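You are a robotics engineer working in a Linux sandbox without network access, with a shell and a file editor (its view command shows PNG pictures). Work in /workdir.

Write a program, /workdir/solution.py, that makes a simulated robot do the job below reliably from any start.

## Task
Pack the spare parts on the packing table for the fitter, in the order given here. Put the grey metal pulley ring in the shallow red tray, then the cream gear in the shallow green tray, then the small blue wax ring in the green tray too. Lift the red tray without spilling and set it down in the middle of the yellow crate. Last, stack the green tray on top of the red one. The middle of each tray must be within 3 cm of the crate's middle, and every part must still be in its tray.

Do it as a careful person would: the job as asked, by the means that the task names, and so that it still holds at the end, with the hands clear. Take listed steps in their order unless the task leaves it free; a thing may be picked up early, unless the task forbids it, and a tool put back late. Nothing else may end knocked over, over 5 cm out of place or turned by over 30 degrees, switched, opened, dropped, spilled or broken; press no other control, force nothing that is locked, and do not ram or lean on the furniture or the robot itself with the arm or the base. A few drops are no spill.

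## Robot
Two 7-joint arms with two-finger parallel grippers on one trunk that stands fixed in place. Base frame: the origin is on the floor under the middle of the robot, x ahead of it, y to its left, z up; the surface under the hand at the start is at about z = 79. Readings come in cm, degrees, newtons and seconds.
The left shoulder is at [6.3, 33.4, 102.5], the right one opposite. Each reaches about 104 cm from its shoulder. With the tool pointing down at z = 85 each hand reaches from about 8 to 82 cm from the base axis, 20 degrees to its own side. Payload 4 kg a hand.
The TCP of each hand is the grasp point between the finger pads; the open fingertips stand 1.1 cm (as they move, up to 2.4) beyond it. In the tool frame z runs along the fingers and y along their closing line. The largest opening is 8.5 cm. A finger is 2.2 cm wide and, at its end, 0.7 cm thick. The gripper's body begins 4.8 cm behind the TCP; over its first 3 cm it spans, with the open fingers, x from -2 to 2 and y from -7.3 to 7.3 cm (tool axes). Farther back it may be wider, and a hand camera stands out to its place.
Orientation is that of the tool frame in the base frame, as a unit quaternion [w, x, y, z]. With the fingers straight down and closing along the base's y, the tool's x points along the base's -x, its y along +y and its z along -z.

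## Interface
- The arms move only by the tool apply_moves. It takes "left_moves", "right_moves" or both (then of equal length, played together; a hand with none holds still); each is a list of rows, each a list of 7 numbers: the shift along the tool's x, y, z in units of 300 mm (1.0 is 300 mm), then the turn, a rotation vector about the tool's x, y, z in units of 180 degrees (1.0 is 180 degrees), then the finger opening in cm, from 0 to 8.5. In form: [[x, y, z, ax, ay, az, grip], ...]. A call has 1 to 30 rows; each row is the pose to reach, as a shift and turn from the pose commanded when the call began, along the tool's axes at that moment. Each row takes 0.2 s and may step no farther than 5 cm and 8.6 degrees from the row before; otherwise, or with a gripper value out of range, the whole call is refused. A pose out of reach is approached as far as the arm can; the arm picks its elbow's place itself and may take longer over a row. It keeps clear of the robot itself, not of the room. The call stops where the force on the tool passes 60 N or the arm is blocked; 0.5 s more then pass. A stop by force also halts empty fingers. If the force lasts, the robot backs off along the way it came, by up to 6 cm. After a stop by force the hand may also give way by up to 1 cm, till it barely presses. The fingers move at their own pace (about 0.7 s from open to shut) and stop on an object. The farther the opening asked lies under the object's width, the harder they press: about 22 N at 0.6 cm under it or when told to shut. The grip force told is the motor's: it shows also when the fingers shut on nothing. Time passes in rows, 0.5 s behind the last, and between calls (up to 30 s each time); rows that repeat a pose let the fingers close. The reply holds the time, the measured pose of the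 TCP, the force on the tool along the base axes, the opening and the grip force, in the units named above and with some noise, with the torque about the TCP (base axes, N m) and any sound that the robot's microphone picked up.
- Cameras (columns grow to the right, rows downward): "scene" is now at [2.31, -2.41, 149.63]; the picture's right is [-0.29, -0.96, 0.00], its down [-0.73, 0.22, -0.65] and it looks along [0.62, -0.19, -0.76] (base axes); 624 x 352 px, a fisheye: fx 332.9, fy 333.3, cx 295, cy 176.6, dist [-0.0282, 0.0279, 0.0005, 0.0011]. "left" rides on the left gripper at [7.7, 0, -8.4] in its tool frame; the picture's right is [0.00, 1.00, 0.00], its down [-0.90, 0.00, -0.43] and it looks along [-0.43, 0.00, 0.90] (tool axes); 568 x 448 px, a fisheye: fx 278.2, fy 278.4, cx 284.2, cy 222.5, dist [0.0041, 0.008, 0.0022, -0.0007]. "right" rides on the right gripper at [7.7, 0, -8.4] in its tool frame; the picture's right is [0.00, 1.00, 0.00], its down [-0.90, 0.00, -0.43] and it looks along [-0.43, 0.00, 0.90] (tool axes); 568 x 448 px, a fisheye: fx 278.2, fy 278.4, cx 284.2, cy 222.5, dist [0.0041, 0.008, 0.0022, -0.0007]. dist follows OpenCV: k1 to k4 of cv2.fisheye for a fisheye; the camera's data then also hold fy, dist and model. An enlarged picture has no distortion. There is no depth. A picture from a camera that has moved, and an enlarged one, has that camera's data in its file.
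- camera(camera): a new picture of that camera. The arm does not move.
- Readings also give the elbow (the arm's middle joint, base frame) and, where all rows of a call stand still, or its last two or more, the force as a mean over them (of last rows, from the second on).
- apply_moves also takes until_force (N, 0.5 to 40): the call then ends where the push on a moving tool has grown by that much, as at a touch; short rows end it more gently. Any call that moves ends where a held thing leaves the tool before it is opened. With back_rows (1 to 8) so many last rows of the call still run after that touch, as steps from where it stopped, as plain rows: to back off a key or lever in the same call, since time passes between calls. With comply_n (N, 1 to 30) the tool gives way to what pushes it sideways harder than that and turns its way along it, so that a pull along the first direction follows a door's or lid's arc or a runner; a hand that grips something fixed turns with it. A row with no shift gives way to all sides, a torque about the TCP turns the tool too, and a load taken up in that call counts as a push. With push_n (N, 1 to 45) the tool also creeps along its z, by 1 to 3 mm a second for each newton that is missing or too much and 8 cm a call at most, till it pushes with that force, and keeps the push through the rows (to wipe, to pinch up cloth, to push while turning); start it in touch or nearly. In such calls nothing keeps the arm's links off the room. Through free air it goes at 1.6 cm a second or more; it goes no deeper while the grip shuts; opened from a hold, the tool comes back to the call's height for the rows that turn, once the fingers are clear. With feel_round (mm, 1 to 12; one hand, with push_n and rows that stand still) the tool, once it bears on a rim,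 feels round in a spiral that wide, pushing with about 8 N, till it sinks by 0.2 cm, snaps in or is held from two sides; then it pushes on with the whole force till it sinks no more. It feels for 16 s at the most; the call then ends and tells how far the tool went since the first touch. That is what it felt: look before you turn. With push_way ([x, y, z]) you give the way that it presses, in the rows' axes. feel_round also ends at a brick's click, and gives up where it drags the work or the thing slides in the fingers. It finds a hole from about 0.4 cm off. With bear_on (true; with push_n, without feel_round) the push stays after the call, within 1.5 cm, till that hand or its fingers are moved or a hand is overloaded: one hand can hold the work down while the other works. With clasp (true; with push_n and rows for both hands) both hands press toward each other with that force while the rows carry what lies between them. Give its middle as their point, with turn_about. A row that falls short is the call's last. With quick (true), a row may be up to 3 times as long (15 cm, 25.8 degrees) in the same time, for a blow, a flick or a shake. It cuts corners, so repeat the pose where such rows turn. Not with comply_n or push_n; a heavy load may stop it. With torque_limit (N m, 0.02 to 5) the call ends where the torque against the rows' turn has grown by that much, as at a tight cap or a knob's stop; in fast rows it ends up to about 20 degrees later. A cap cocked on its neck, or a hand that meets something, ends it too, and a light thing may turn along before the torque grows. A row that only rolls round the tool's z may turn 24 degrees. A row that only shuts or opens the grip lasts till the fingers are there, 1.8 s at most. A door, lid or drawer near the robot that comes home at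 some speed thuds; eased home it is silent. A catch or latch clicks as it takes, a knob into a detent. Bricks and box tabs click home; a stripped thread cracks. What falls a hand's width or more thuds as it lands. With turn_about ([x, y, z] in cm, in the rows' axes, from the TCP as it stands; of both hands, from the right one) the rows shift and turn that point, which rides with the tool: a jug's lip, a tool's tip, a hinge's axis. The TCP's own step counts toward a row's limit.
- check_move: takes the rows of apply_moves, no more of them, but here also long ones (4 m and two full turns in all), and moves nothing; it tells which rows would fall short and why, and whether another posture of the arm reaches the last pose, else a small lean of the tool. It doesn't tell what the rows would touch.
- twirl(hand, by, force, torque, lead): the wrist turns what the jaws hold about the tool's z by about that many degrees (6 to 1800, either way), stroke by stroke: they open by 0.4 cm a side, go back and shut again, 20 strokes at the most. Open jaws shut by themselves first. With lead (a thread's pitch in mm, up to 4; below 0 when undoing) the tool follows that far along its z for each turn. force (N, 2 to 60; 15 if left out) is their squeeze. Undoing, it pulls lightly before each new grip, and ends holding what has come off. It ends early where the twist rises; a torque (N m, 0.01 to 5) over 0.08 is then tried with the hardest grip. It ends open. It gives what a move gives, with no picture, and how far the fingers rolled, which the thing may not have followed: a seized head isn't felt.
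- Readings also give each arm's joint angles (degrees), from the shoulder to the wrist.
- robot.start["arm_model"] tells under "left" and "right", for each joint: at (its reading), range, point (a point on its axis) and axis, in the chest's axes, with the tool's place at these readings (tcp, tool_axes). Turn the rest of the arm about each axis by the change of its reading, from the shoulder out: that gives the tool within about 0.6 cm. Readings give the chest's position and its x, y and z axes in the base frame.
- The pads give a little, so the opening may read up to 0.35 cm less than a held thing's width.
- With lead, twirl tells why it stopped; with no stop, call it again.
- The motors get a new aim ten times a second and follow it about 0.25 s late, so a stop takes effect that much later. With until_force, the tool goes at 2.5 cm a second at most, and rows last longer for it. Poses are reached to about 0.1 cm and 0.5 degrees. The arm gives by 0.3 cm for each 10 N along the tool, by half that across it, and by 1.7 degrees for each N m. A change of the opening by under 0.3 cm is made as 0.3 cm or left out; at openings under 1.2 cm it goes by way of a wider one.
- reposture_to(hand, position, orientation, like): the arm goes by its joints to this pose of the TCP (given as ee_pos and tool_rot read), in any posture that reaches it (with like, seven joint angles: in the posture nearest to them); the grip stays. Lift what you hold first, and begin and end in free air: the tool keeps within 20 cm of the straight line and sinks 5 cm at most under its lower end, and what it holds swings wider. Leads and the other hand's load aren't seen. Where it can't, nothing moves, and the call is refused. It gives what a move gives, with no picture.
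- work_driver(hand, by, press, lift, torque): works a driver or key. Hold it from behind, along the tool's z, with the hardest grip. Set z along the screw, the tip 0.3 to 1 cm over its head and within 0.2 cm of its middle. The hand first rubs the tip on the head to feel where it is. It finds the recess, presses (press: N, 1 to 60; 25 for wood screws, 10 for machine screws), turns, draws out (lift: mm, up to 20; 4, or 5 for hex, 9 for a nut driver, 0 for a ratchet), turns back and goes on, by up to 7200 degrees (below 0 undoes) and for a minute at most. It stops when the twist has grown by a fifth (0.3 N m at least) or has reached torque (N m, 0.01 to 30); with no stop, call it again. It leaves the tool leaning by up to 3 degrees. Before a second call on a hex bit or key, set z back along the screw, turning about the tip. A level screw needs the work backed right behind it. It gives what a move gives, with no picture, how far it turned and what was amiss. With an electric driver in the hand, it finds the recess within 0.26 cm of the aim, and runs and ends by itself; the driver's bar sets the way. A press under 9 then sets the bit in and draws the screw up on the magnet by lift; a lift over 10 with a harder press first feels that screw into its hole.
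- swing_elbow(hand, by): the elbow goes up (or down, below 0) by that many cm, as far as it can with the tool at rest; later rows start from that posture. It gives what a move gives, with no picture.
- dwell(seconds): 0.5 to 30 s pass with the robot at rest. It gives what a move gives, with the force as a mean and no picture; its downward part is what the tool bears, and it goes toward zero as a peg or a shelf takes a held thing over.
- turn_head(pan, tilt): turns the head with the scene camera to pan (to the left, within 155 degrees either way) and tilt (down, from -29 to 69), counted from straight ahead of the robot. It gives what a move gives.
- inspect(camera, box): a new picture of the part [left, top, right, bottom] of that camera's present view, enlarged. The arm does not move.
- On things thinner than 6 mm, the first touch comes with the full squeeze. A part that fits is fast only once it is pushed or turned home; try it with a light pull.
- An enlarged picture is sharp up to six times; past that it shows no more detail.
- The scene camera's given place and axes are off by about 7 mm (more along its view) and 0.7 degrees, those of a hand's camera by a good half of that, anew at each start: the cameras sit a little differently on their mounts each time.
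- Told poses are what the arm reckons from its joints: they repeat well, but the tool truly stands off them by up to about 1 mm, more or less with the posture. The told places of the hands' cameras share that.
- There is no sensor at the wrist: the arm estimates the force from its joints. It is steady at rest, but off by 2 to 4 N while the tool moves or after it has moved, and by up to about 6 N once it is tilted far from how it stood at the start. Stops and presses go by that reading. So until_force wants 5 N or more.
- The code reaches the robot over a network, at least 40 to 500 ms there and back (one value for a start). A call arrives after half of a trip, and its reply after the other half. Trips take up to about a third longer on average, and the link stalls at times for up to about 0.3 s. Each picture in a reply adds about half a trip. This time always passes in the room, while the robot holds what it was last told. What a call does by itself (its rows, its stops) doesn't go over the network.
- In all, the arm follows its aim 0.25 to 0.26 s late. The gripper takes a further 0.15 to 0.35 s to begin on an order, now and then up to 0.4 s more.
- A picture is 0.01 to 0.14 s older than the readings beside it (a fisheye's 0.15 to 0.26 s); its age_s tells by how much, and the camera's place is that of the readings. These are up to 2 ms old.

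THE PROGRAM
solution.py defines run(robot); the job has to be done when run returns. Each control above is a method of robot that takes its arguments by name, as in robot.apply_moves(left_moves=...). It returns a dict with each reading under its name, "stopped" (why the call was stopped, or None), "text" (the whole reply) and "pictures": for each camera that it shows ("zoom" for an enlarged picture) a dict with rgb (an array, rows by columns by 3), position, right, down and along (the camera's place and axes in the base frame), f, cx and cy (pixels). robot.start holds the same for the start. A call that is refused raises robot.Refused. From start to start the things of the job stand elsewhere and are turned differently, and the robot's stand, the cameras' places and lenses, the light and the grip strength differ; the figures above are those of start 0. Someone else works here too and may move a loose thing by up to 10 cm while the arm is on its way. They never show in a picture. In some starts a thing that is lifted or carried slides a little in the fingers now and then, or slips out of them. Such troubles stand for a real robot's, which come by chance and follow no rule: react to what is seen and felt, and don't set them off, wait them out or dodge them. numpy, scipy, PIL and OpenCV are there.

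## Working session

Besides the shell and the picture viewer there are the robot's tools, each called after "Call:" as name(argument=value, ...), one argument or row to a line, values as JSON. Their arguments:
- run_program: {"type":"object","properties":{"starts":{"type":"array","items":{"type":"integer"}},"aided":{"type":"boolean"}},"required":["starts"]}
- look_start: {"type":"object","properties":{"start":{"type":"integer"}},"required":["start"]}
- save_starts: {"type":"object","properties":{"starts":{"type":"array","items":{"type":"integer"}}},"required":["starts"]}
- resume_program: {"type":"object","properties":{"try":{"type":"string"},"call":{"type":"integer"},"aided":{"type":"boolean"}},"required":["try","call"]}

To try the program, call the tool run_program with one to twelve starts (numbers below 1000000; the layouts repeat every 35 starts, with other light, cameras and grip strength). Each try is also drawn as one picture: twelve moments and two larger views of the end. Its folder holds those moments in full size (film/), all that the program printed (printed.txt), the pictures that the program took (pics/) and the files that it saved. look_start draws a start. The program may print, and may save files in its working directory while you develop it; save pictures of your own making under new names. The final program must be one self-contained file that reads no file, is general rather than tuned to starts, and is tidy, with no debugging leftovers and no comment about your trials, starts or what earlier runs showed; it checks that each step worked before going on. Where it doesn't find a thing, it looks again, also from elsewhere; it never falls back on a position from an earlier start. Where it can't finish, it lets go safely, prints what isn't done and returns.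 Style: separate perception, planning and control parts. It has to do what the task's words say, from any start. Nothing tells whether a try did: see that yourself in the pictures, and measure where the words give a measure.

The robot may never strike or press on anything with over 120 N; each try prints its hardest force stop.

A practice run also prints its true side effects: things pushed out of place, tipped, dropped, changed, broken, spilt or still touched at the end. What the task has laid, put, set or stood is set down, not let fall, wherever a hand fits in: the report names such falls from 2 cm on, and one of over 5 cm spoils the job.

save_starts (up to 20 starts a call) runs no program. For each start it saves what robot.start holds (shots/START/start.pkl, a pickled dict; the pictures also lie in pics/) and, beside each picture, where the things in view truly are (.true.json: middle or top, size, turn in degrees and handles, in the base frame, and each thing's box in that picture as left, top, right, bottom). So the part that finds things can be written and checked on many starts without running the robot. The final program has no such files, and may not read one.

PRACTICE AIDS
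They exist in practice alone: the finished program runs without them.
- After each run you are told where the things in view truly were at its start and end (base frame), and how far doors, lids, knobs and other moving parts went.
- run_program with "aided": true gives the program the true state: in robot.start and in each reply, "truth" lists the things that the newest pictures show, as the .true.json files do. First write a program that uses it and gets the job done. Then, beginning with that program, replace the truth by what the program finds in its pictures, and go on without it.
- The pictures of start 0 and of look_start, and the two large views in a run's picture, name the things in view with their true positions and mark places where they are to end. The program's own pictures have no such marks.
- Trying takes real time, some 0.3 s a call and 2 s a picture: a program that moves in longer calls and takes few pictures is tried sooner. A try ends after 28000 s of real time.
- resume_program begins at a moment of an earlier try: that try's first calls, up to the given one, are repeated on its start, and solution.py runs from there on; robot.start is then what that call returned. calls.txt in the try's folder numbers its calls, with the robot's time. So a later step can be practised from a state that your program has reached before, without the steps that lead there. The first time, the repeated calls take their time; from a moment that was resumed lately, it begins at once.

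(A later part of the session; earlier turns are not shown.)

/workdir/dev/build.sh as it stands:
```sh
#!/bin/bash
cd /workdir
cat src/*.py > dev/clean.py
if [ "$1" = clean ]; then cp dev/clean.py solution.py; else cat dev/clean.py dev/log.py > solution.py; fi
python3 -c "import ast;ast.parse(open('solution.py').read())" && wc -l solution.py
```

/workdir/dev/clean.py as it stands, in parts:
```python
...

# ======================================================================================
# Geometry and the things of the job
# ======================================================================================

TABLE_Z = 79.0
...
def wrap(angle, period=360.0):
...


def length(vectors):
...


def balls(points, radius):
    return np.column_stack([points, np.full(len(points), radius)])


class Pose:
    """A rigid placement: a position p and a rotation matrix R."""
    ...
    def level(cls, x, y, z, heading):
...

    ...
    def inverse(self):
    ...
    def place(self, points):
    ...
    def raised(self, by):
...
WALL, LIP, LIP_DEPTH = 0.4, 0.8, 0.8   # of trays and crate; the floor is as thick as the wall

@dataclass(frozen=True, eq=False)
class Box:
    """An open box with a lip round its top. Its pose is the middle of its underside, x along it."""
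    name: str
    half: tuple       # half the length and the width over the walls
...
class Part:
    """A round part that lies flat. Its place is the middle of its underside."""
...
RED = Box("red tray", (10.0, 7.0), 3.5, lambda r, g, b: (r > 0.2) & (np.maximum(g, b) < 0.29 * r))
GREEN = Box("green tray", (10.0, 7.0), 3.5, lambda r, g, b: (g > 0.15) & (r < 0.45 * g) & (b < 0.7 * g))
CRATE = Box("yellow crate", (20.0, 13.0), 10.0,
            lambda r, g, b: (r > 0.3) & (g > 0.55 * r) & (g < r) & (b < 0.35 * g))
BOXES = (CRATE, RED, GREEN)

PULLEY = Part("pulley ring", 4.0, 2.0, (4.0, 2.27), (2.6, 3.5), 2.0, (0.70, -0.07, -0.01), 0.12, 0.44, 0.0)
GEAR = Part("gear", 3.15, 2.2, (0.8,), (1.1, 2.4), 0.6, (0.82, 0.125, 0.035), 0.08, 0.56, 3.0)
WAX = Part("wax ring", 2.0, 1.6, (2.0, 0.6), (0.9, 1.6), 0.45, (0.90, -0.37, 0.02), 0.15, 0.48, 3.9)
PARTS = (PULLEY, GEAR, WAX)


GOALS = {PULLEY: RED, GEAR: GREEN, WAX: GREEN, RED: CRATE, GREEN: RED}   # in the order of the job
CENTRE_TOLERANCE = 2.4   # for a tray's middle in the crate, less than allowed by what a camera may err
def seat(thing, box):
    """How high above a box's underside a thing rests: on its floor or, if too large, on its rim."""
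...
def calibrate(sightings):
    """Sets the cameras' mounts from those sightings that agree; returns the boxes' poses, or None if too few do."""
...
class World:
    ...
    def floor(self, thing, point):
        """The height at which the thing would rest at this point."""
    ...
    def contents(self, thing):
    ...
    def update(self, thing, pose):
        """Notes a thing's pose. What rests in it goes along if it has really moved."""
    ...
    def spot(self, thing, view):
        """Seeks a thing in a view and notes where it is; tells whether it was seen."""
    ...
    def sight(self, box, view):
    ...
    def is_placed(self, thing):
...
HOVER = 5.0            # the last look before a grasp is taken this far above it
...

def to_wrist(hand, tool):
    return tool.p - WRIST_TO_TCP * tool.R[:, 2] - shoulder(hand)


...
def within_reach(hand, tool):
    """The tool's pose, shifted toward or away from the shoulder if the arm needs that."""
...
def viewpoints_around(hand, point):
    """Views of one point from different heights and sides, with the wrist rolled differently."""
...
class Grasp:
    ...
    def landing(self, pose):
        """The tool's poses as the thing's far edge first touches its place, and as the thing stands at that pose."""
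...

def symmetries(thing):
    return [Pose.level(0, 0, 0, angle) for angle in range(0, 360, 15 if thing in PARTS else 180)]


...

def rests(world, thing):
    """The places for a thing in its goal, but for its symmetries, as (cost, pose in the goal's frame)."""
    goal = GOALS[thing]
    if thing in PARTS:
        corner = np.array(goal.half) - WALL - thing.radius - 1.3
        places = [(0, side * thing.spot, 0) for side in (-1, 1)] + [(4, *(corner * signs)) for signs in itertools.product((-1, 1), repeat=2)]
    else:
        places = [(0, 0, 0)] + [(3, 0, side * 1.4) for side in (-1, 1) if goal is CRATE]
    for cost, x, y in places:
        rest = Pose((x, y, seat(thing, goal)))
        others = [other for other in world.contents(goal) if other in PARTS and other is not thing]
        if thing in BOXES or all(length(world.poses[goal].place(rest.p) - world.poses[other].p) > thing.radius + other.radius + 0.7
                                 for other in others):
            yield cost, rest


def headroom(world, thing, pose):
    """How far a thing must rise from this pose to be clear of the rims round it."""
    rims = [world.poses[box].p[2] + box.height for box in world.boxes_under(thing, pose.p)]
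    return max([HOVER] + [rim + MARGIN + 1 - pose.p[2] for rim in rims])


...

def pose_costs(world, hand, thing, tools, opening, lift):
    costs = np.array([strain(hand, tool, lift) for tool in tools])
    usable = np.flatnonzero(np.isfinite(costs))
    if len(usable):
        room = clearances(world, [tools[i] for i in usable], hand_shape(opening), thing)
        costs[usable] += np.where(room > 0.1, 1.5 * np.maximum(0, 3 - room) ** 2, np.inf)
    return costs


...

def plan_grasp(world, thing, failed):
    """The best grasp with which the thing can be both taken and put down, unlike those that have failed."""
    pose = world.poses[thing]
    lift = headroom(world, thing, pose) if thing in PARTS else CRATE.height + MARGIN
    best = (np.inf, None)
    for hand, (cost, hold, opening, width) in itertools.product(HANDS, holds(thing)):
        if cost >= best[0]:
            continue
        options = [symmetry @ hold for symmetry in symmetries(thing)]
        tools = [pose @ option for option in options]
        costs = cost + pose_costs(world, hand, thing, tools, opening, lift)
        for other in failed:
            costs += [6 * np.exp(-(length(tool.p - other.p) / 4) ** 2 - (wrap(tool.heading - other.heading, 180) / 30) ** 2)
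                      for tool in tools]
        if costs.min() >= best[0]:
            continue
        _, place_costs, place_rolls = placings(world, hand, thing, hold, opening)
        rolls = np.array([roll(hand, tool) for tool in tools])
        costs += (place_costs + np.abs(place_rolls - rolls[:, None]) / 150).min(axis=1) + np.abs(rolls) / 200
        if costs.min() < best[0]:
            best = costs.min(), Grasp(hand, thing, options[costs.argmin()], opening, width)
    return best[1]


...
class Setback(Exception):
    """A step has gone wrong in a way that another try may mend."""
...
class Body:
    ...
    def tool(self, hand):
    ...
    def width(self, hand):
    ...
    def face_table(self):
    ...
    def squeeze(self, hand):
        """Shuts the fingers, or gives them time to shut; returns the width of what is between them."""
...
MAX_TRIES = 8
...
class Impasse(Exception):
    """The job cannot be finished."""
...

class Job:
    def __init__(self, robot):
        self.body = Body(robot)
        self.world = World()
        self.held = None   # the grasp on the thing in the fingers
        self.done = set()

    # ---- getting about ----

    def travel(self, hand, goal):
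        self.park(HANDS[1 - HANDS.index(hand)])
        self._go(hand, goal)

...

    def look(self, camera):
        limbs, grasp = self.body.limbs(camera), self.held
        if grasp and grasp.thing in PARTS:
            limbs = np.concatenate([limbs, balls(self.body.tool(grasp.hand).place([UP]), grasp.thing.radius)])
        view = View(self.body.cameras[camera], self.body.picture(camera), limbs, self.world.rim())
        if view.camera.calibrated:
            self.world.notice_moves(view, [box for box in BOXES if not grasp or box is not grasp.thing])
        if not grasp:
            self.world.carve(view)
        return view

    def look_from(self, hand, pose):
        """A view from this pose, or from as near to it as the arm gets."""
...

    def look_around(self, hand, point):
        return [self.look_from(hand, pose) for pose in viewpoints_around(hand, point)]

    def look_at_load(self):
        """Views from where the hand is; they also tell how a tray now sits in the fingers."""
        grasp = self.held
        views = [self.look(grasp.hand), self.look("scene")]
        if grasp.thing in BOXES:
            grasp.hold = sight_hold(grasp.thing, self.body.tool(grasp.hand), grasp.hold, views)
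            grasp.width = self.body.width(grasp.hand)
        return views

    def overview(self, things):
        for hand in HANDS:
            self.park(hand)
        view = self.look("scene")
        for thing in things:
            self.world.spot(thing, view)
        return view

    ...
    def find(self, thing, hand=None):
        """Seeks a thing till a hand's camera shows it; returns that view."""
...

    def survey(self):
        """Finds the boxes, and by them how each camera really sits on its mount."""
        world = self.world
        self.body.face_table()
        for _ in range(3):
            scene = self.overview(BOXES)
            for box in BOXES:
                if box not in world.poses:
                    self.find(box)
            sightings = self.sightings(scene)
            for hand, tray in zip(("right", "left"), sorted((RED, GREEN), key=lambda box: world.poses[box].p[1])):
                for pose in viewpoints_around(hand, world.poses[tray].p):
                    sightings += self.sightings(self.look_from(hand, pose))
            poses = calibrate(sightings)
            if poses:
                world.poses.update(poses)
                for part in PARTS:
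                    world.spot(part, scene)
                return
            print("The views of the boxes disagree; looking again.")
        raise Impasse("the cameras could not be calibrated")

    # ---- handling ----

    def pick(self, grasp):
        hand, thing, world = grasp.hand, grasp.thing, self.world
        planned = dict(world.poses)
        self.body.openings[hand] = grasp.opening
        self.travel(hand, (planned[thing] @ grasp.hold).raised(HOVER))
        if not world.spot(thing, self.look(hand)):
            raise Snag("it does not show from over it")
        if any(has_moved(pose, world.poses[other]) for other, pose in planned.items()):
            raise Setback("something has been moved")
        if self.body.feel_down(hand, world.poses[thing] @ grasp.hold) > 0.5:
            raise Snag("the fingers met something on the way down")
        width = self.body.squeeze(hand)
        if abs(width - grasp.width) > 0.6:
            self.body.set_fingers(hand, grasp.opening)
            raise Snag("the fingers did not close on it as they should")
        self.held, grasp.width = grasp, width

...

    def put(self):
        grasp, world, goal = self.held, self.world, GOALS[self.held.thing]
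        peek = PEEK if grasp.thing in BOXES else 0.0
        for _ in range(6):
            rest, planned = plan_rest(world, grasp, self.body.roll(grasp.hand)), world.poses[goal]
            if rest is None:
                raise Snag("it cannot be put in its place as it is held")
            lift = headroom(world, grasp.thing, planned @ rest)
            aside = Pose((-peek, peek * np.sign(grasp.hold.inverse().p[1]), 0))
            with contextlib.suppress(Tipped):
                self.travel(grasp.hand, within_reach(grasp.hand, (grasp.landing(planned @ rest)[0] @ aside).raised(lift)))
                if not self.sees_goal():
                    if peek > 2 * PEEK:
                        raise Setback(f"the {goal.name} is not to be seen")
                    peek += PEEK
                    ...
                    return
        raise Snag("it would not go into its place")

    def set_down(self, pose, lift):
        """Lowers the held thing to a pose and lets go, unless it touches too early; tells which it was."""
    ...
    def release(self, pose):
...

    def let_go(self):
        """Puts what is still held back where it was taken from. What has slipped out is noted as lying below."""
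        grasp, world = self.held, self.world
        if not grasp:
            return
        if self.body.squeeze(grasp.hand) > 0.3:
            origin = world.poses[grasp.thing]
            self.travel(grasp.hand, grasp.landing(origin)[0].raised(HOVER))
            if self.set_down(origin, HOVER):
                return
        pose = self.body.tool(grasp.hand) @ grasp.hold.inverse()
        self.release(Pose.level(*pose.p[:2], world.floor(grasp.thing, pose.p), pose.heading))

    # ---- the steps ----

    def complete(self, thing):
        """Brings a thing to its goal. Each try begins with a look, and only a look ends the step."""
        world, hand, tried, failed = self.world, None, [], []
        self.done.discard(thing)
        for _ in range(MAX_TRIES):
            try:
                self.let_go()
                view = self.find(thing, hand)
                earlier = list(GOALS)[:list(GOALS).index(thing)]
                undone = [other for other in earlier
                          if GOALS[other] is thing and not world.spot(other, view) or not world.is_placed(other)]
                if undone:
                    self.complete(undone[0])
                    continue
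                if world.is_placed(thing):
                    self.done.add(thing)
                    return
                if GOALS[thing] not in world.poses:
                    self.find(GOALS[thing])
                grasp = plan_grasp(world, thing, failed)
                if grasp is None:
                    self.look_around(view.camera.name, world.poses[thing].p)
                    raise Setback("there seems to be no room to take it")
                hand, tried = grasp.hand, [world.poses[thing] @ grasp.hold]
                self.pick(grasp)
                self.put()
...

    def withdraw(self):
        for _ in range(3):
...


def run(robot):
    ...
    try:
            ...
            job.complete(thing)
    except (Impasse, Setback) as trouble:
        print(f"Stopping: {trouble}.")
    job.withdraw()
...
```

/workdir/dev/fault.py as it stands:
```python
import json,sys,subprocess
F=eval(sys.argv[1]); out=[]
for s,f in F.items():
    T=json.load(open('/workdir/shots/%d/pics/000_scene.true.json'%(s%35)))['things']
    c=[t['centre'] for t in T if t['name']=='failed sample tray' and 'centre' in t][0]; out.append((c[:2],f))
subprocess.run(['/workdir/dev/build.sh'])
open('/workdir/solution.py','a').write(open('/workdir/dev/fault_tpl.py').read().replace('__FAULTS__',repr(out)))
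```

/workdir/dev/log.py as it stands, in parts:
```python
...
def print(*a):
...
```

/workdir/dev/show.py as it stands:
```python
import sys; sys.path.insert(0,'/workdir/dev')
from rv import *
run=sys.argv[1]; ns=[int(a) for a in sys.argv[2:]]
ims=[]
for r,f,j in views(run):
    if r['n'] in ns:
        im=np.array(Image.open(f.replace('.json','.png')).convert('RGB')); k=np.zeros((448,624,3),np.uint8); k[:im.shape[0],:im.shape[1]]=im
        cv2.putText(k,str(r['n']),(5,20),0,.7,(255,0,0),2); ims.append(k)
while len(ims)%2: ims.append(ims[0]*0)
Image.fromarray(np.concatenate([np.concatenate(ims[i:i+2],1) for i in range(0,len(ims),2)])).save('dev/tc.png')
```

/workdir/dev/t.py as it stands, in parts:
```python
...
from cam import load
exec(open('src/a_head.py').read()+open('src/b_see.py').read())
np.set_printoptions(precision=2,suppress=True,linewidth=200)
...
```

```bash
cd /workdir && grep -E "!!|spot (gear|wax)|camera" runs/018_start28/dev.txt | sed -n '/The gear: INJ/,$p' | head -24 | cut -c1-170; echo; grep -E "!!|spot (gear|wax|pul)" runs/018_start34/dev.txt | cut -c1-170
```

```text
!! The gear: INJECTED drop.
#60 camera {'camera': 'right'}
     spot gear by right: [ 73.47 -49.14  79.  ] h-0.0 tilt0.0 ERR [0.07 0.06 0.  ] truetilt 180 [0.71, 0.72, 0.72] cpu 0.1
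#62 camera {'camera': 'right'}
     spot gear by right: [ 73.44 -49.23  79.  ] h-0.0 tilt0.0 ERR [ 0.04 -0.03  0.  ] truetilt 180 [0.85, 0.84, 0.85] cpu 0.1
#66 camera {'camera': 'right'}
#67 camera {'camera': 'scene'}
#72 camera {'camera': 'right'}
     spot gear by right: [ 56.97 -46.18  79.4 ] h-0.0 tilt0.0 ERR [-0.03  0.02  0.  ] truetilt 180 [0.67, 0.69, 0.69, 0.69] cpu 0.1
#74 camera {'camera': 'right'}
     spot wax ring by right: [ 32.99 -42.5   79.  ] h-0.0 tilt0.0 ERR [-0.01  0.    0.  ] truetilt 0 [0.84, 0.84, 0.82] cpu 0.1
#76 camera {'camera': 'right'}
     spot wax ring by right: [ 32.92 -42.54  79.  ] h-0.0 tilt0.0 ERR [-0.08 -0.04  0.  ] truetilt 0 [0.83, 0.83, 0.82] cpu 0.1
!! The wax ring: INJECTED drop.
#86 camera {'camera': 'right'}
     spot wax ring by right: NOT SEEN [0.01, 0.01, 0.01] cpu 0.1
#89 camera {'camera': 'scene'}
     spot wax ring by scene: NOT SEEN [0.27] cpu 0.1
#91 camera {'camera': 'right'}
     spot wax ring by right: NOT SEEN [0.06, 0.06] cpu 0.1
#93 camera {'camera': 'right'}
     spot wax ring by right: NOT SEEN [0.3, 0.3] cpu 0.1
#95 camera {'camera': 'right'}
     spot wax ring by right: NOT SEEN [0.18, 0.18] cpu 0.1

!! FAULT [('drop', 'gear', 28), ('drop', 'wax', 15), ('drop', 'pulley', 35)]
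     spot pulley ring by scene: [76.  30.1 79. ] h-0.0 tilt0.0 ERR [0.5 0.4 0. ] truetilt 0 [0.6] cpu 0.1
     spot gear by scene: [ 76.25 -39.55  79.  ] h-0.0 tilt0.0 ERR [ 0.35 -0.25  0.  ] truetilt 0 [0.68] cpu 0.1
     spot wax ring by scene: [ 30.9 -18.3  79. ] h-0.0 tilt0.0 ERR [ 0.1 -0.2  0. ] truetilt 0 [0.7] cpu 0.1
     spot pulley ring by left: [75.48 29.64 79.  ] h-0.0 tilt0.0 ERR [-0.02 -0.06  0.  ] truetilt 0 [0.5, 0.5, 0.4] cpu 0.1
     spot pulley ring by left: [75.41 29.65 79.  ] h-0.0 tilt0.0 ERR [-0.09 -0.05  0.  ] truetilt 0 [0.68, 0.68, 0.64] cpu 0.1
!! The pulley ring: INJECTED drop.
     spot pulley ring by left: [38.08 46.18 79.4 ] h-0.0 tilt0.0 ERR [-0.12 -0.12  0.  ] truetilt 0 [0.83, 0.82, 0.83, 0.78] cpu 0.2
     spot gear by right: [ 75.79 -39.38  79.  ] h-0.0 tilt0.0 ERR [-0.11 -0.08  0.  ] truetilt 0 [0.85, 0.85, 0.85] cpu 0.1
     spot gear by right: [ 75.85 -39.4   79.  ] h-0.0 tilt0.0 ERR [-0.05 -0.1   0.  ] truetilt 0 [0.9, 0.88, 0.89] cpu 0.1
!! The gear: INJECTED drop.
     spot gear by right: [ 46.95 -46.99  79.  ] h-0.0 tilt0.0 ERR [ 0.35  0.11 -2.1 ] truetilt 53 [0.8, 0.78, 0.78] cpu 0.1
     spot gear by right: [ 46.21 -47.07  79.  ] h-0.0 tilt0.0 ERR [-0.39  0.03 -2.1 ] truetilt 53 [0.86, 0.88, 0.86] cpu 0.1
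     spot gear by right: [ 37.37 -46.2   79.4 ] h-0.0 tilt0.0 ERR [-0.03  0.    0.  ] truetilt 0 [0.89, 0.89, 0.88, 0.89] cpu 0.1
     spot wax ring by right: [ 30.77 -18.2   79.  ] h-0.0 tilt0.0 ERR [-0.03 -0.1   0.  ] truetilt 0 [0.85, 0.85, 0.79] cpu 0.1
     spot wax ring by right: [ 30.78 -18.16  79.  ] h-0.0 tilt0.0 ERR [-0.02 -0.06  0.  ] truetilt 0 [0.79, 0.79, 0.81] cpu 0.1
!! The wax ring: INJECTED drop.
     spot wax ring by right: [ 36.69 -28.3   79.  ] h-0.0 tilt0.0 ERR [-0.11 -0.1   0.  ] truetilt 180 [0.82, 0.82, 0.82] cpu 0.1
     spot wax ring by right: [ 36.76 -28.28  79.  ] h-0.0 tilt0.0 ERR [-0.04 -0.08  0.  ] truetilt 180 [0.81, 0.81, 0.81] cpu 0.1
     spot wax ring by right: [ 37.04 -39.64  79.4 ] h-0.0 tilt0.0 ERR [-0.06 -0.04  0.  ] truetilt 180 [0.91, 0.91, 0.91, 0.95] cpu 0.2
     spot pulley ring by left: [38.13 46.2  79.4 ] h-0.0 tilt0.0 ERR [-0.07 -0.1   0.  ] truetilt 0 [0.82, 0.82, 0.82, 0.78] cpu 0.2
     spot pulley ring by left: [55.5   1.78 79.8 ] h-0.0 tilt0.0 ERR [-0.1  -0.02  0.  ] truetilt 0 [0.84, 0.82, 0.84, 0.82] cpu 0.2
     spot gear by right: [ 37.36 -46.18  79.4 ] h-0.0 tilt0.0 ERR [-0.04  0.02  0.  ] truetilt 0 [0.86, 0.88, 0.88, 0.88] cpu 0.1
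     spot wax ring by right: [ 37.06 -39.63  79.4 ] h-0.0 tilt0.0 ERR [-0.04 -0.03  0.  ] truetilt 180 [0.92, 0.91, 0.92, 0.94] cpu 0.1
     spot gear by right: [54.51  0.2  83.3 ] h-0.0 tilt0.0 ERR [ 0.01 -0.1   0.  ] truetilt 0 [0.9, 0.92, 0.9, 0.91] cpu 0.1
     spot wax ring by right: [53.71  6.7  83.3 ] h-0.0 tilt0.0 ERR [ 0.01 -0.1   0.  ] truetilt 180 [0.93, 0.86, 0.93, 0.94] cpu 0.1
```

```bash
cd /workdir && python3 dev/show.py runs/018_start28 86 89 62 72
```

```text
(no output)
```

View /workdir/dev/tc.png

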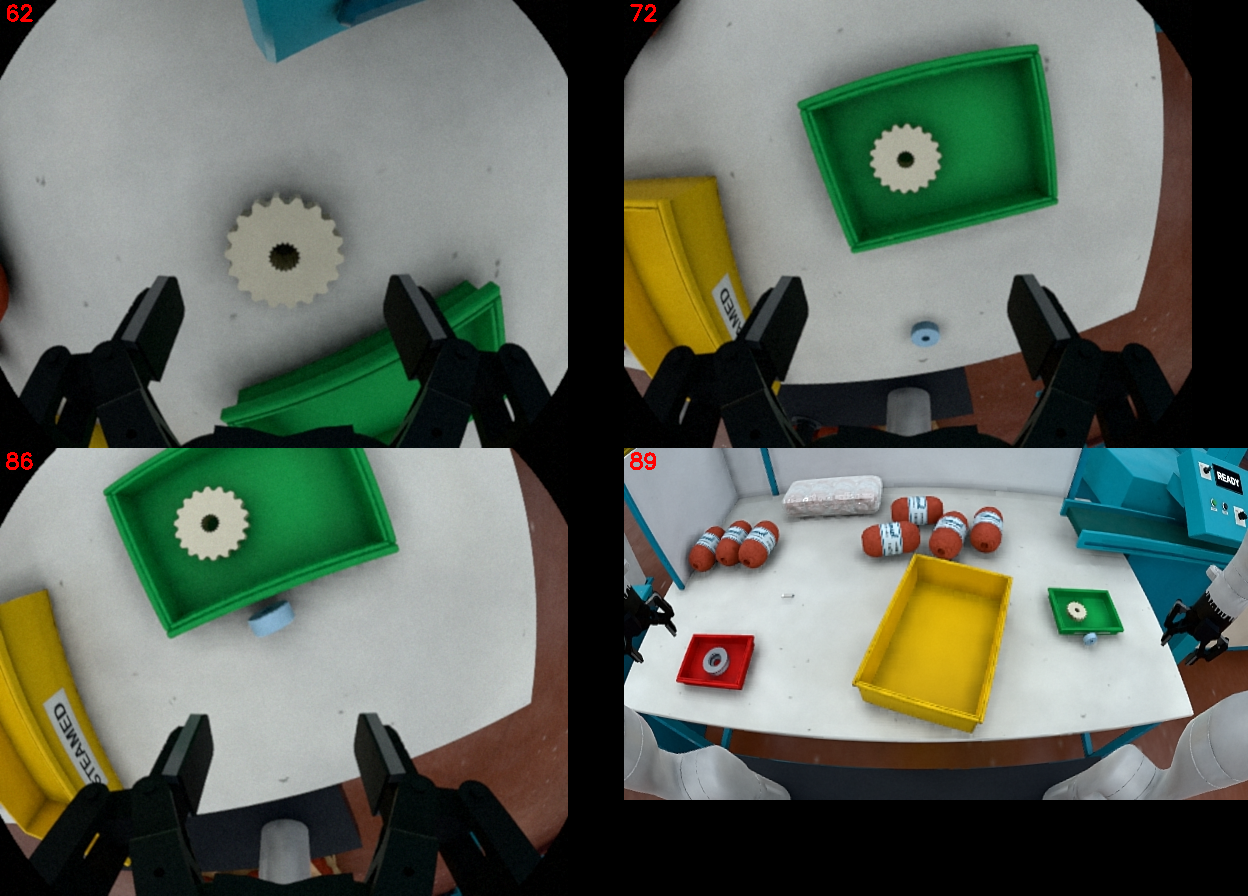

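```bash
cd /workdir && python3 - <<'EOF'
p='src/f_job.py'; s=open(p).read()

a=s.index("    def look_around("); b=s.index("    def look_at_load(")
s=s[:a]+'''    def look_around(self, hand, point):
        """Yields views of a point from several sides."""
        for pose in viewpoints_around(hand, point):
            yield self.look_from(hand, pose)

'''+s[b:]
s=s[:s.index("    def look_around(")]+s[s.index("    def look_at_load("):]

a=s.index("    def survey(self):"); b=s.index("    # ---- handling ----")
s=s[:a]+'''    def calibrate_cameras(self):
        """Finds the boxes, and by them how each camera really sits on its mount."""
        world = self.world
        scene = self.overview(BOXES)
        for box in BOXES:
            if box not in world.poses:
                self.find(box)
        sightings = self.sightings(scene)
        for hand, tray in zip(("right", "left"), sorted((RED, GREEN), key=lambda box: world.poses[box].p[1])):
            for pose in viewpoints_around(hand, world.poses[tray].p):
                sightings += self.sightings(self.look_from(hand, pose))
        poses = calibrate(sightings)
        if not poses:
            raise Setback("the views of the boxes disagree")
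        world.poses.update(poses)
        return scene

    def survey(self):
        """Gets to know the cameras and where all things are."""
        self.body.face_table()
        for _ in range(3):
            try:
                scene = self.calibrate_cameras()
            except Setback as setback:
                print(f"While surveying: {setback}.")
                continue
            for part in PARTS:
                self.world.spot(part, scene)
            return
        raise Impasse("the cameras could not be calibrated")

'''+s[b:]

a=s.index("    def let_go(self):"); b=s.index("    def withdraw(self):")
s=s[:a]+'''    def let_go(self):
        """Puts what is still held back where it was taken from; tells whether it has fallen instead."""
        grasp, world = self.held, self.world
        if not grasp:
            return False
        if self.body.squeeze(grasp.hand) > 0.3:
            origin = world.poses[grasp.thing]
            self.travel(grasp.hand, grasp.landing(origin)[0].raised(HOVER))
            if self.set_down(origin, HOVER):
                return False
        pose = self.body.tool(grasp.hand) @ grasp.hold.inverse()
        self.release(Pose.level(*pose.p[:2], world.floor(grasp.thing, pose.p), pose.heading))
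        return True

    # ---- the steps ----

    def undone_before(self, thing, view):
        """Those earlier steps that no longer hold. What belongs in this thing has to show in the view of it."""
        world = self.world
        earlier = itertools.takewhile(lambda other: other is not thing, GOALS)
        return [other for other in earlier
                if (GOALS[other] is thing and not world.spot(other, view)) or not world.is_placed(other)]

    def choose_grasp(self, thing, view, failed):
        world, hand = self.world, view.camera.name
        if GOALS[thing] not in world.poses:
            self.find(GOALS[thing])
        grasp = plan_grasp(world, thing, failed)
        if grasp is None:
            for pose in viewpoints_around(hand, world.poses[thing].p):
                self.look_from(hand, pose)
            raise Setback("there seemed to be no room to take it")
        return grasp

    def complete(self, thing):
        """Brings a thing to its goal. Each try begins with a look, and only a look ends the step."""
        hand, tried, failed = None, [], []
        self.done.discard(thing)
        for _ in range(MAX_TRIES):
            try:
                fallen = self.let_go()   # what falls into its place is still taken up and set down
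                view = self.find(thing, hand)
                undone = self.undone_before(thing, view)
                if undone:
                    self.complete(undone[0])
                elif self.world.is_placed(thing) and not fallen:
                    self.done.add(thing)
                    return
                else:
                    grasp = self.choose_grasp(thing, view, failed)
                    hand, tried = grasp.hand, [self.world.poses[thing] @ grasp.hold]
                    self.pick(grasp)
                    self.put()
            except Setback as setback:
                print(f"The {thing.name}: {setback}.")
                if isinstance(setback, Snag):
                    failed += tried
        raise Impasse(f"the {thing.name} could not be put in its place")

'''+s[b:]
s=s.replace("""    except (Impasse, Setback) as trouble:
        print(f"Stopping: {trouble}.")""","""    except Exception as trouble:   # whatever it is, the hands have to let go safely
        print(f"Stopping ({type(trouble).__name__}): {trouble}.")""")
open(p,'w').write(s)
EOF
dev/build.sh; awk 'length>120 {print FILENAME":"FNR": "length": "$0}' src/*.py
python3 - <<'EOF'
import ast,re,collections
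src=open('/workdir/dev/clean.py').read(); t=ast.parse(src)
names=set()
for n in ast.walk(t):
    if isinstance(n,(ast.FunctionDef,ast.ClassDef)): names.add(n.name)
    elif isinstance(n,ast.Name) and isinstance(n.ctx,ast.Store): names.add(n.id)
    elif isinstance(n,ast.Attribute) and isinstance(n.ctx,ast.Store): names.add(n.attr)
    elif isinstance(n,ast.arg): names.add(n.arg)
    elif isinstance(n,ast.alias): names.add(n.asname or n.name)
used=collections.Counter()
for n in ast.walk(t):
    if isinstance(n,ast.Name) and isinstance(n.ctx,ast.Load): used[n.id]+=1
    elif isinstance(n,ast.Attribute) and isinstance(n.ctx,ast.Load): used[n.attr]+=1
print('unused',sorted(x for x in names if not used[x]))
for f in ast.walk(t):
    if isinstance(f,ast.FunctionDef):
        st={n.id for n in ast.walk(f) if isinstance(n,ast.Name) and isinstance(n.ctx,ast.Store)}|{a.arg for a in f.args.args}
        ld={n.id for n in ast.walk(f) if isinstance(n,ast.Name) and isinstance(n.ctx,ast.Load)}
        if st-ld-{'_','self'}: print(f.name,st-ld-{'_','self'})
EOF
```

```text
1516 solution.py
src/d_plan.py:214: 141:         places = [(0, side * thing.spot, 0) for side in (-1, 1)] + [(4, *(corner * signs)) for signs in itertools.product((-1, 1), repeat=2)]
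src/d_plan.py:220: 131:         if thing in BOXES or all(length(world.poses[goal].place(rest.p) - world.poses[other].p) > thing.radius + other.radius + 0.7
src/d_plan.py:238: 125:     return (max(0, 31 - low) / 3) ** 2 + (max(0, high - 67) / 3) ** 2 + (rolled / 110) ** 4 + (max(0, across - 35) / 15) ** 2
src/d_plan.py:274: 124:             costs += [6 * np.exp(-(length(tool.p - other.p) / 4) ** 2 - (wrap(tool.heading - other.heading, 180) / 30) ** 2)
src/f_job.py:194: 122:                 self.travel(grasp.hand, within_reach(grasp.hand, (grasp.landing(planned @ rest)[0] @ aside).raised(lift)))
unused ['_', '__init__', '__matmul__', 'run']
```

```bash
cd /workdir && python3 - <<'EOF'
def sub(p,old,new):
    s=open(p).read(); assert s.count(old)==1,(p,old); open(p,'w').write(s.replace(old,new))
p='src/d_plan.py'
s=open(p).read(); a=s.index("def rests("); b=s.index("def headroom(")
open(p,'w').write(s[:a]+'''def rests(world, thing):
    """The places for a thing in its goal, but for its symmetries, as (cost, pose in the goal's frame)."""
    goal = GOALS[thing]
    z = seat(thing, goal)
    if thing in BOXES:
        aside = [(3, Pose((0, side * 1.4, z))) for side in (-1, 1) if goal is CRATE]
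        return [(0, Pose((0, 0, z))), *aside]
    x, y = np.array(goal.half) - WALL - thing.radius - 1.3
    places = [(0, Pose((side * thing.spot, 0, z))) for side in (-1, 1)]
    places += [(4, Pose((*corner, z))) for corner in itertools.product((-x, x), (-y, y))]
    others = [other for other in world.contents(goal) if other in PARTS and other is not thing]

    def is_free(rest):
        point = world.poses[goal].place(rest.p)
        return all(length(point - world.poses[other].p) > thing.radius + other.radius + 0.7 for other in others)

    return [(cost, rest) for cost, rest in places if is_free(rest)]


'''+s[b:])
sub(p,"""    return (max(0, 31 - low) / 3) ** 2 + (max(0, high - 67) / 3) ** 2 + (rolled / 110) ** 4 + (max(0, across - 35) / 15) ** 2
""","""    excess = np.maximum(0, [(31 - low) / 3, (high - 67) / 3, (across - 35) / 15])
    return (excess ** 2).sum() + (rolled / 110) ** 4
""")
sub(p,"""        for other in failed:
            costs += [6 * np.exp(-(length(tool.p - other.p) / 4) ** 2 - (wrap(tool.heading - other.heading, 180) / 30) ** 2)
                      for tool in tools]
""","""        costs += [6 * sum(resemblance(tool, other) for other in failed) for tool in tools]
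""")
sub(p,"""def plan_grasp(""",'''def resemblance(tool, other):
    """One for equal tool poses, fading to zero as they differ."""
    return np.exp(-(length(tool.p - other.p) / 4) ** 2 - (wrap(tool.heading - other.heading, 180) / 30) ** 2)


def plan_grasp(''')
sub(p,"""def pose_costs(world, hand, thing, tools, opening, lift):
""",'''def pose_costs(world, hand, thing, tools, opening, lift):
    """For each tool pose: the arm's strain plus the hand's lack of room; infinite where it would touch something."""
''')
sub(p,"""def symmetries(thing):
""",'''def symmetries(thing):
    """Turns about the vertical that leave a thing looking the same."""
''')
sub(p,"""@dataclass
class Grasp:
""",'''@dataclass
class Grasp:
    """How a hand takes and holds a thing."""
''')
sub(p,"""def to_wrist(hand, tool):
""",'''def to_wrist(hand, tool):
    """The vector from the shoulder to the wrist."""
''')
p='src/f_job.py'
sub(p,"""            aside = Pose((-peek, peek * np.sign(grasp.hold.inverse().p[1]), 0))
            with contextlib.suppress(Tipped):
                self.travel(grasp.hand, within_reach(grasp.hand, (grasp.landing(planned @ rest)[0] @ aside).raised(lift)))
""","""            aside = Pose((-peek, peek * np.sign(grasp.hold.inverse().p[1]), 0))
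            hover = (grasp.landing(planned @ rest)[0] @ aside).raised(lift)
            with contextlib.suppress(Tipped):
                self.travel(grasp.hand, within_reach(grasp.hand, hover))
""")
sub(p,"""    def put(self):
""",'''    def put(self):
        """Carries the held thing over its goal, looks, and sets it down once the goal is where it was expected."""
''')
sub(p,"""    def pick(self, grasp):
""",'''    def pick(self, grasp):
        """Takes a last look from over the thing, feels down to it, and checks the grip by its width."""
''')
sub(p,"""    def travel(self, hand, goal):
""",'''    def travel(self, hand, goal):
        """Moves one hand, with the other one parked out of its way."""
''')
sub(p,"""    def look(self, camera):
""",'''    def look(self, camera):
        """A new view. Every view is also checked for boxes that have moved and for other objects."""
''')
sub(p,"""    def overview(self, things):
""",'''    def overview(self, things):
        """Seeks things with the head's camera, with both arms out of its sight."""
''')
sub(p,"""class Job:
""",'''class Job:
    """Ties looking, planning and moving together, and mends what goes wrong."""

''')
p='src/a_head.py'
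s=open(p).read(); a=s.index('PULLEY = Part('); b=s.index("PARTS = (")
open(p,'w').write(s[:a]+'''PULLEY = Part("pulley ring", radius=4.0, height=2.0, circles=(4.0, 2.27), face=(2.6, 3.5), hole=2.0,
              colour=(0.70, -0.07, -0.01), sheen=0.12, least=0.44, spot=0.0)
GEAR = Part("gear", radius=3.15, height=2.2, circles=(0.8,), face=(1.1, 2.4), hole=0.6,
            colour=(0.82, 0.125, 0.035), sheen=0.08, least=0.56, spot=3.0)
WAX = Part("wax ring", radius=2.0, height=1.6, circles=(2.0, 0.6), face=(0.9, 1.6), hole=0.45,
           colour=(0.90, -0.37, 0.02), sheen=0.15, least=0.48, spot=3.9)
'''+s[b:])
sub(p,"PARTS = (PULLEY, GEAR, WAX)\n\n\n","PARTS = (PULLEY, GEAR, WAX)\n\n")
sub(p,"""def balls(points, radius):
""",'''def balls(points, radius):
    """Shapes are sets of balls, one a row: x, y, z and radius."""
''')
s=open('src/b_see.py').read()
if not s.startswith('\n\n'): open('src/b_see.py','w').write('\n'+s)
s=open('src/b_see.py').read()
s=s.replace("# ======================================================================================\n\ndef disc","# ======================================================================================\n\n\ndef disc"); open('src/b_see.py','w').write(s)
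EOF
dev/build.sh; awk 'length>120' dev/clean.py; sed -n 138,156p dev/clean.py
python3 dev/fault.py "{34:[('drop','pulley',35)], 28:[('drop','wax',22)], 21:[('drop','gear',21)], 24:[('drop','pulley',12),('drop','gear',6)]}"
```

```text
1540 solution.py


def seat(thing, box):
    """How high above a box's underside a thing rests: on its floor or, if too large, on its rim."""
    return box.height if thing in BOXES and thing.half >= box.half else WALL


def has_moved(old, new):
    return length(new.p - old.p) > 1.5 or length(turn_vector(old.R.T @ new.R)) > 6


# ======================================================================================
# Perception
# ======================================================================================


def disc(radius):
    size = 2 * int(round(radius)) + 1
    return cv2.getStructuringElement(cv2.MORPH_ELLIPSE, (size, size))
1540 solution.py
```

Call:
run_program(
  starts=[34,28,21,24],
  aided=true,
)

```text
start 34: the program ran to its end; ended at 159 s after 67 calls; force stops 0; side effects: work pulley tipped; work pulley was dropped, not set down; bare pulley was let fall 10 cm into its place; picture: runs/019_start34/film.png
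truly, at the start (base frame, cm): bare pulley middle [75.5, 29.7, 80.0], turned 90.0 degrees; failed sample tray top [36.7, 47.5, 79.4], turned -90.0 degrees; nylon change gear middle [75.9, -39.3, 80.1], turned 166.0 degrees; passed sample tray top [37.2, -43.4, 79.4], turned -90.0 degrees; wax ring middle [30.8, -18.1, 79.8], turned 167.0 degrees; failed sample tray middle [36.7, 47.5, 80.7], turned -90.0 degrees; steamed yarn crate top [53.8, 2.9, 79.4], turned 94.0 degrees; passed sample tray middle [37.2, -43.4, 80.7], turned -90.0 degrees; steamed yarn crate middle [53.8, 2.9, 84.0], turned 94.0 degrees
truly, at the end (base frame, cm): bare pulley middle [43.8, 38.0, 82.4], turned -141.0 degrees; failed sample tray top [35.5, 47.6, 79.4], turned -95.0 degrees; nylon change gear middle [75.9, -39.3, 80.1], turned 166.0 degrees; passed sample tray top [37.2, -43.4, 79.4], turned -90.0 degrees; wax ring middle [30.8, -18.1, 79.8], turned 167.0 degrees; failed sample tray middle [35.5, 47.6, 80.7], turned -95.0 degrees; steamed yarn crate top [53.8, 2.9, 79.4], turned 94.0 degrees; passed sample tray middle [37.2, -43.4, 80.7], turned -90.0 degrees
FAULT [('drop', 'pulley', 35)]
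The pulley ring: it does not show from over it.
The pulley ring: INJECTED drop.
Stopping (Impasse): the pulley ring is nowhere to be seen.
Not done: the pulley ring is not in its place at the red tray.
Not done: the gear is not in its place at the green tray.
Not done: the wax ring is not in its place at the green tray.
Not done: the red tray is not in its place at the yellow crate.
Not done: the green tray is not in its place at the red tray.

start 28: the program ran to its end; ended at 308 s after 159 calls; force stops 0; side effects: none; picture: runs/019_start28/film.png
truly, at the start (base frame, cm): bare pulley middle [75.5, 26.2, 80.0], turned 157.0 degrees; failed sample tray top [39.1, 54.5, 79.4], turned -90.0 degrees; nylon change gear middle [77.9, -37.1, 80.1], turned 6.0 degrees; passed sample tray top [57.1, -49.3, 79.4], turned -90.0 degrees; wax ring middle [33.0, -42.5, 79.8], turned 146.0 degrees; failed sample tray middle [39.1, 54.5, 80.7], turned -90.0 degrees; steamed yarn crate top [46.4, -5.9, 79.4], turned -18.0 degrees; passed sample tray middle [57.1, -49.3, 80.7], turned -90.0 degrees; steamed yarn crate middle [46.4, -5.9, 84.0], turned -18.0 degrees; cartridge fuse middle [63.0, 38.4, 79.5], turned -90.0 degrees
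truly, at the end (base frame, cm): bare pulley middle [46.5, -5.7, 80.8], turned 79.0 degrees; failed sample tray top [46.5, -5.7, 79.8], turned 162.0 degrees; nylon change gear middle [44.0, -5.1, 84.4], turned 30.0 degrees; passed sample tray top [46.4, -5.8, 83.3], turned -17.0 degrees; wax ring middle [39.1, -3.5, 84.1], turned 162.0 degrees; failed sample tray middle [46.5, -5.7, 81.1], turned 162.0 degrees; steamed yarn crate top [46.4, -5.9, 79.4], turned -18.0 degrees; passed sample tray middle [46.4, -5.8, 84.6], turned -17.0 degrees
FAULT [('drop', 'wax', 22)]
The gear: it slipped out of the fingers.
The wax ring: INJECTED drop.

start 21: the program ran to its end; ended at 272 s after 131 calls; force stops 0; side effects: none; picture: runs/019_start21/film.png
truly, at the start (base frame, cm): bare pulley middle [80.1, 25.7, 80.0], turned 149.0 degrees; failed sample tray top [40.5, 32.4, 79.4], turned -90.0 degrees; nylon change gear middle [48.0, -40.6, 80.1], turned 70.0 degrees; passed sample tray top [54.6, -59.2, 79.4], turned -90.0 degrees; wax ring middle [41.9, -55.9, 79.8], turned -87.0 degrees; failed sample tray middle [40.5, 32.4, 80.7], turned -90.0 degrees; steamed yarn crate top [56.5, -14.5, 79.4], turned -20.0 degrees; passed sample tray middle [54.6, -59.2, 80.7], turned -90.0 degrees; steamed yarn crate middle [56.5, -14.5, 84.0], turned -20.0 degrees
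truly, at the end (base frame, cm): bare pulley middle [56.7, -14.5, 80.8], turned 40.0 degrees; failed sample tray top [56.7, -14.2, 79.8], turned 160.0 degrees; nylon change gear middle [53.8, -13.3, 84.4], turned 125.0 degrees; passed sample tray top [56.7, -14.3, 83.3], turned -20.0 degrees; wax ring middle [60.4, -15.6, 84.1], turned -77.0 degrees; failed sample tray middle [56.7, -14.2, 81.1], turned 160.0 degrees; steamed yarn crate top [56.5, -14.5, 79.4], turned -20.0 degrees; passed sample tray middle [56.7, -14.3, 84.6], turned -20.0 degrees
FAULT [('drop', 'gear', 21)]

start 24: the program ran to its end; ended at 231 s after 105 calls; force stops 0; side effects: spare gear tipped; picture: runs/019_start24/film.png
truly, at the start (base frame, cm): bare pulley middle [83.5, 28.3, 80.0], turned 128.0 degrees; failed sample tray top [49.0, 46.3, 79.4], turned -90.0 degrees; nylon change gear middle [60.5, -38.3, 80.1], turned -87.0 degrees; passed sample tray top [58.8, -58.6, 79.4], turned -90.0 degrees; wax ring middle [32.1, -24.3, 79.8], turned 42.0 degrees; failed sample tray middle [49.0, 46.3, 80.7], turned -90.0 degrees; steamed yarn crate top [48.1, 3.9, 79.4], turned -177.0 degrees; passed sample tray middle [58.8, -58.6, 80.7], turned -90.0 degrees; cartridge fuse middle [68.0, 40.3, 79.5], turned -90.0 degrees; steamed yarn crate middle [48.1, 3.9, 84.0], turned -177.0 degrees
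truly, at the end (base frame, cm): bare pulley middle [49.2, 46.2, 80.4], turned 147.0 degrees; failed sample tray top [49.0, 46.3, 79.4], turned -90.0 degrees; nylon change gear middle [60.9, -44.8, 82.1], turned 172.0 degrees; passed sample tray top [59.0, -56.7, 79.4], turned -90.0 degrees; wax ring middle [32.1, -24.3, 79.8], turned 42.0 degrees; failed sample tray middle [49.0, 46.3, 80.7], turned -90.0 degrees; steamed yarn crate top [48.1, 3.9, 79.4], turned -177.0 degrees; passed sample tray middle [59.0, -56.7, 80.7], turned -90.0 degrees
FAULT [('drop', 'pulley', 12), ('drop', 'gear', 6)]
The pulley ring: INJECTED drop.
The gear: INJECTED drop.
The gear: it does not show from over it.
The gear: it does not show from over it.
The gear: the fingers did not close on it as they should.
Stopping (Impasse): the gear is nowhere to be seen.
Not done: the gear is not in its place at the green tray.
Not done: the wax ring is not in its place at the green tray.
Not done: the red tray is not in its place at the yellow crate.
Not done: the green tray is not in its place at the red tray.
```

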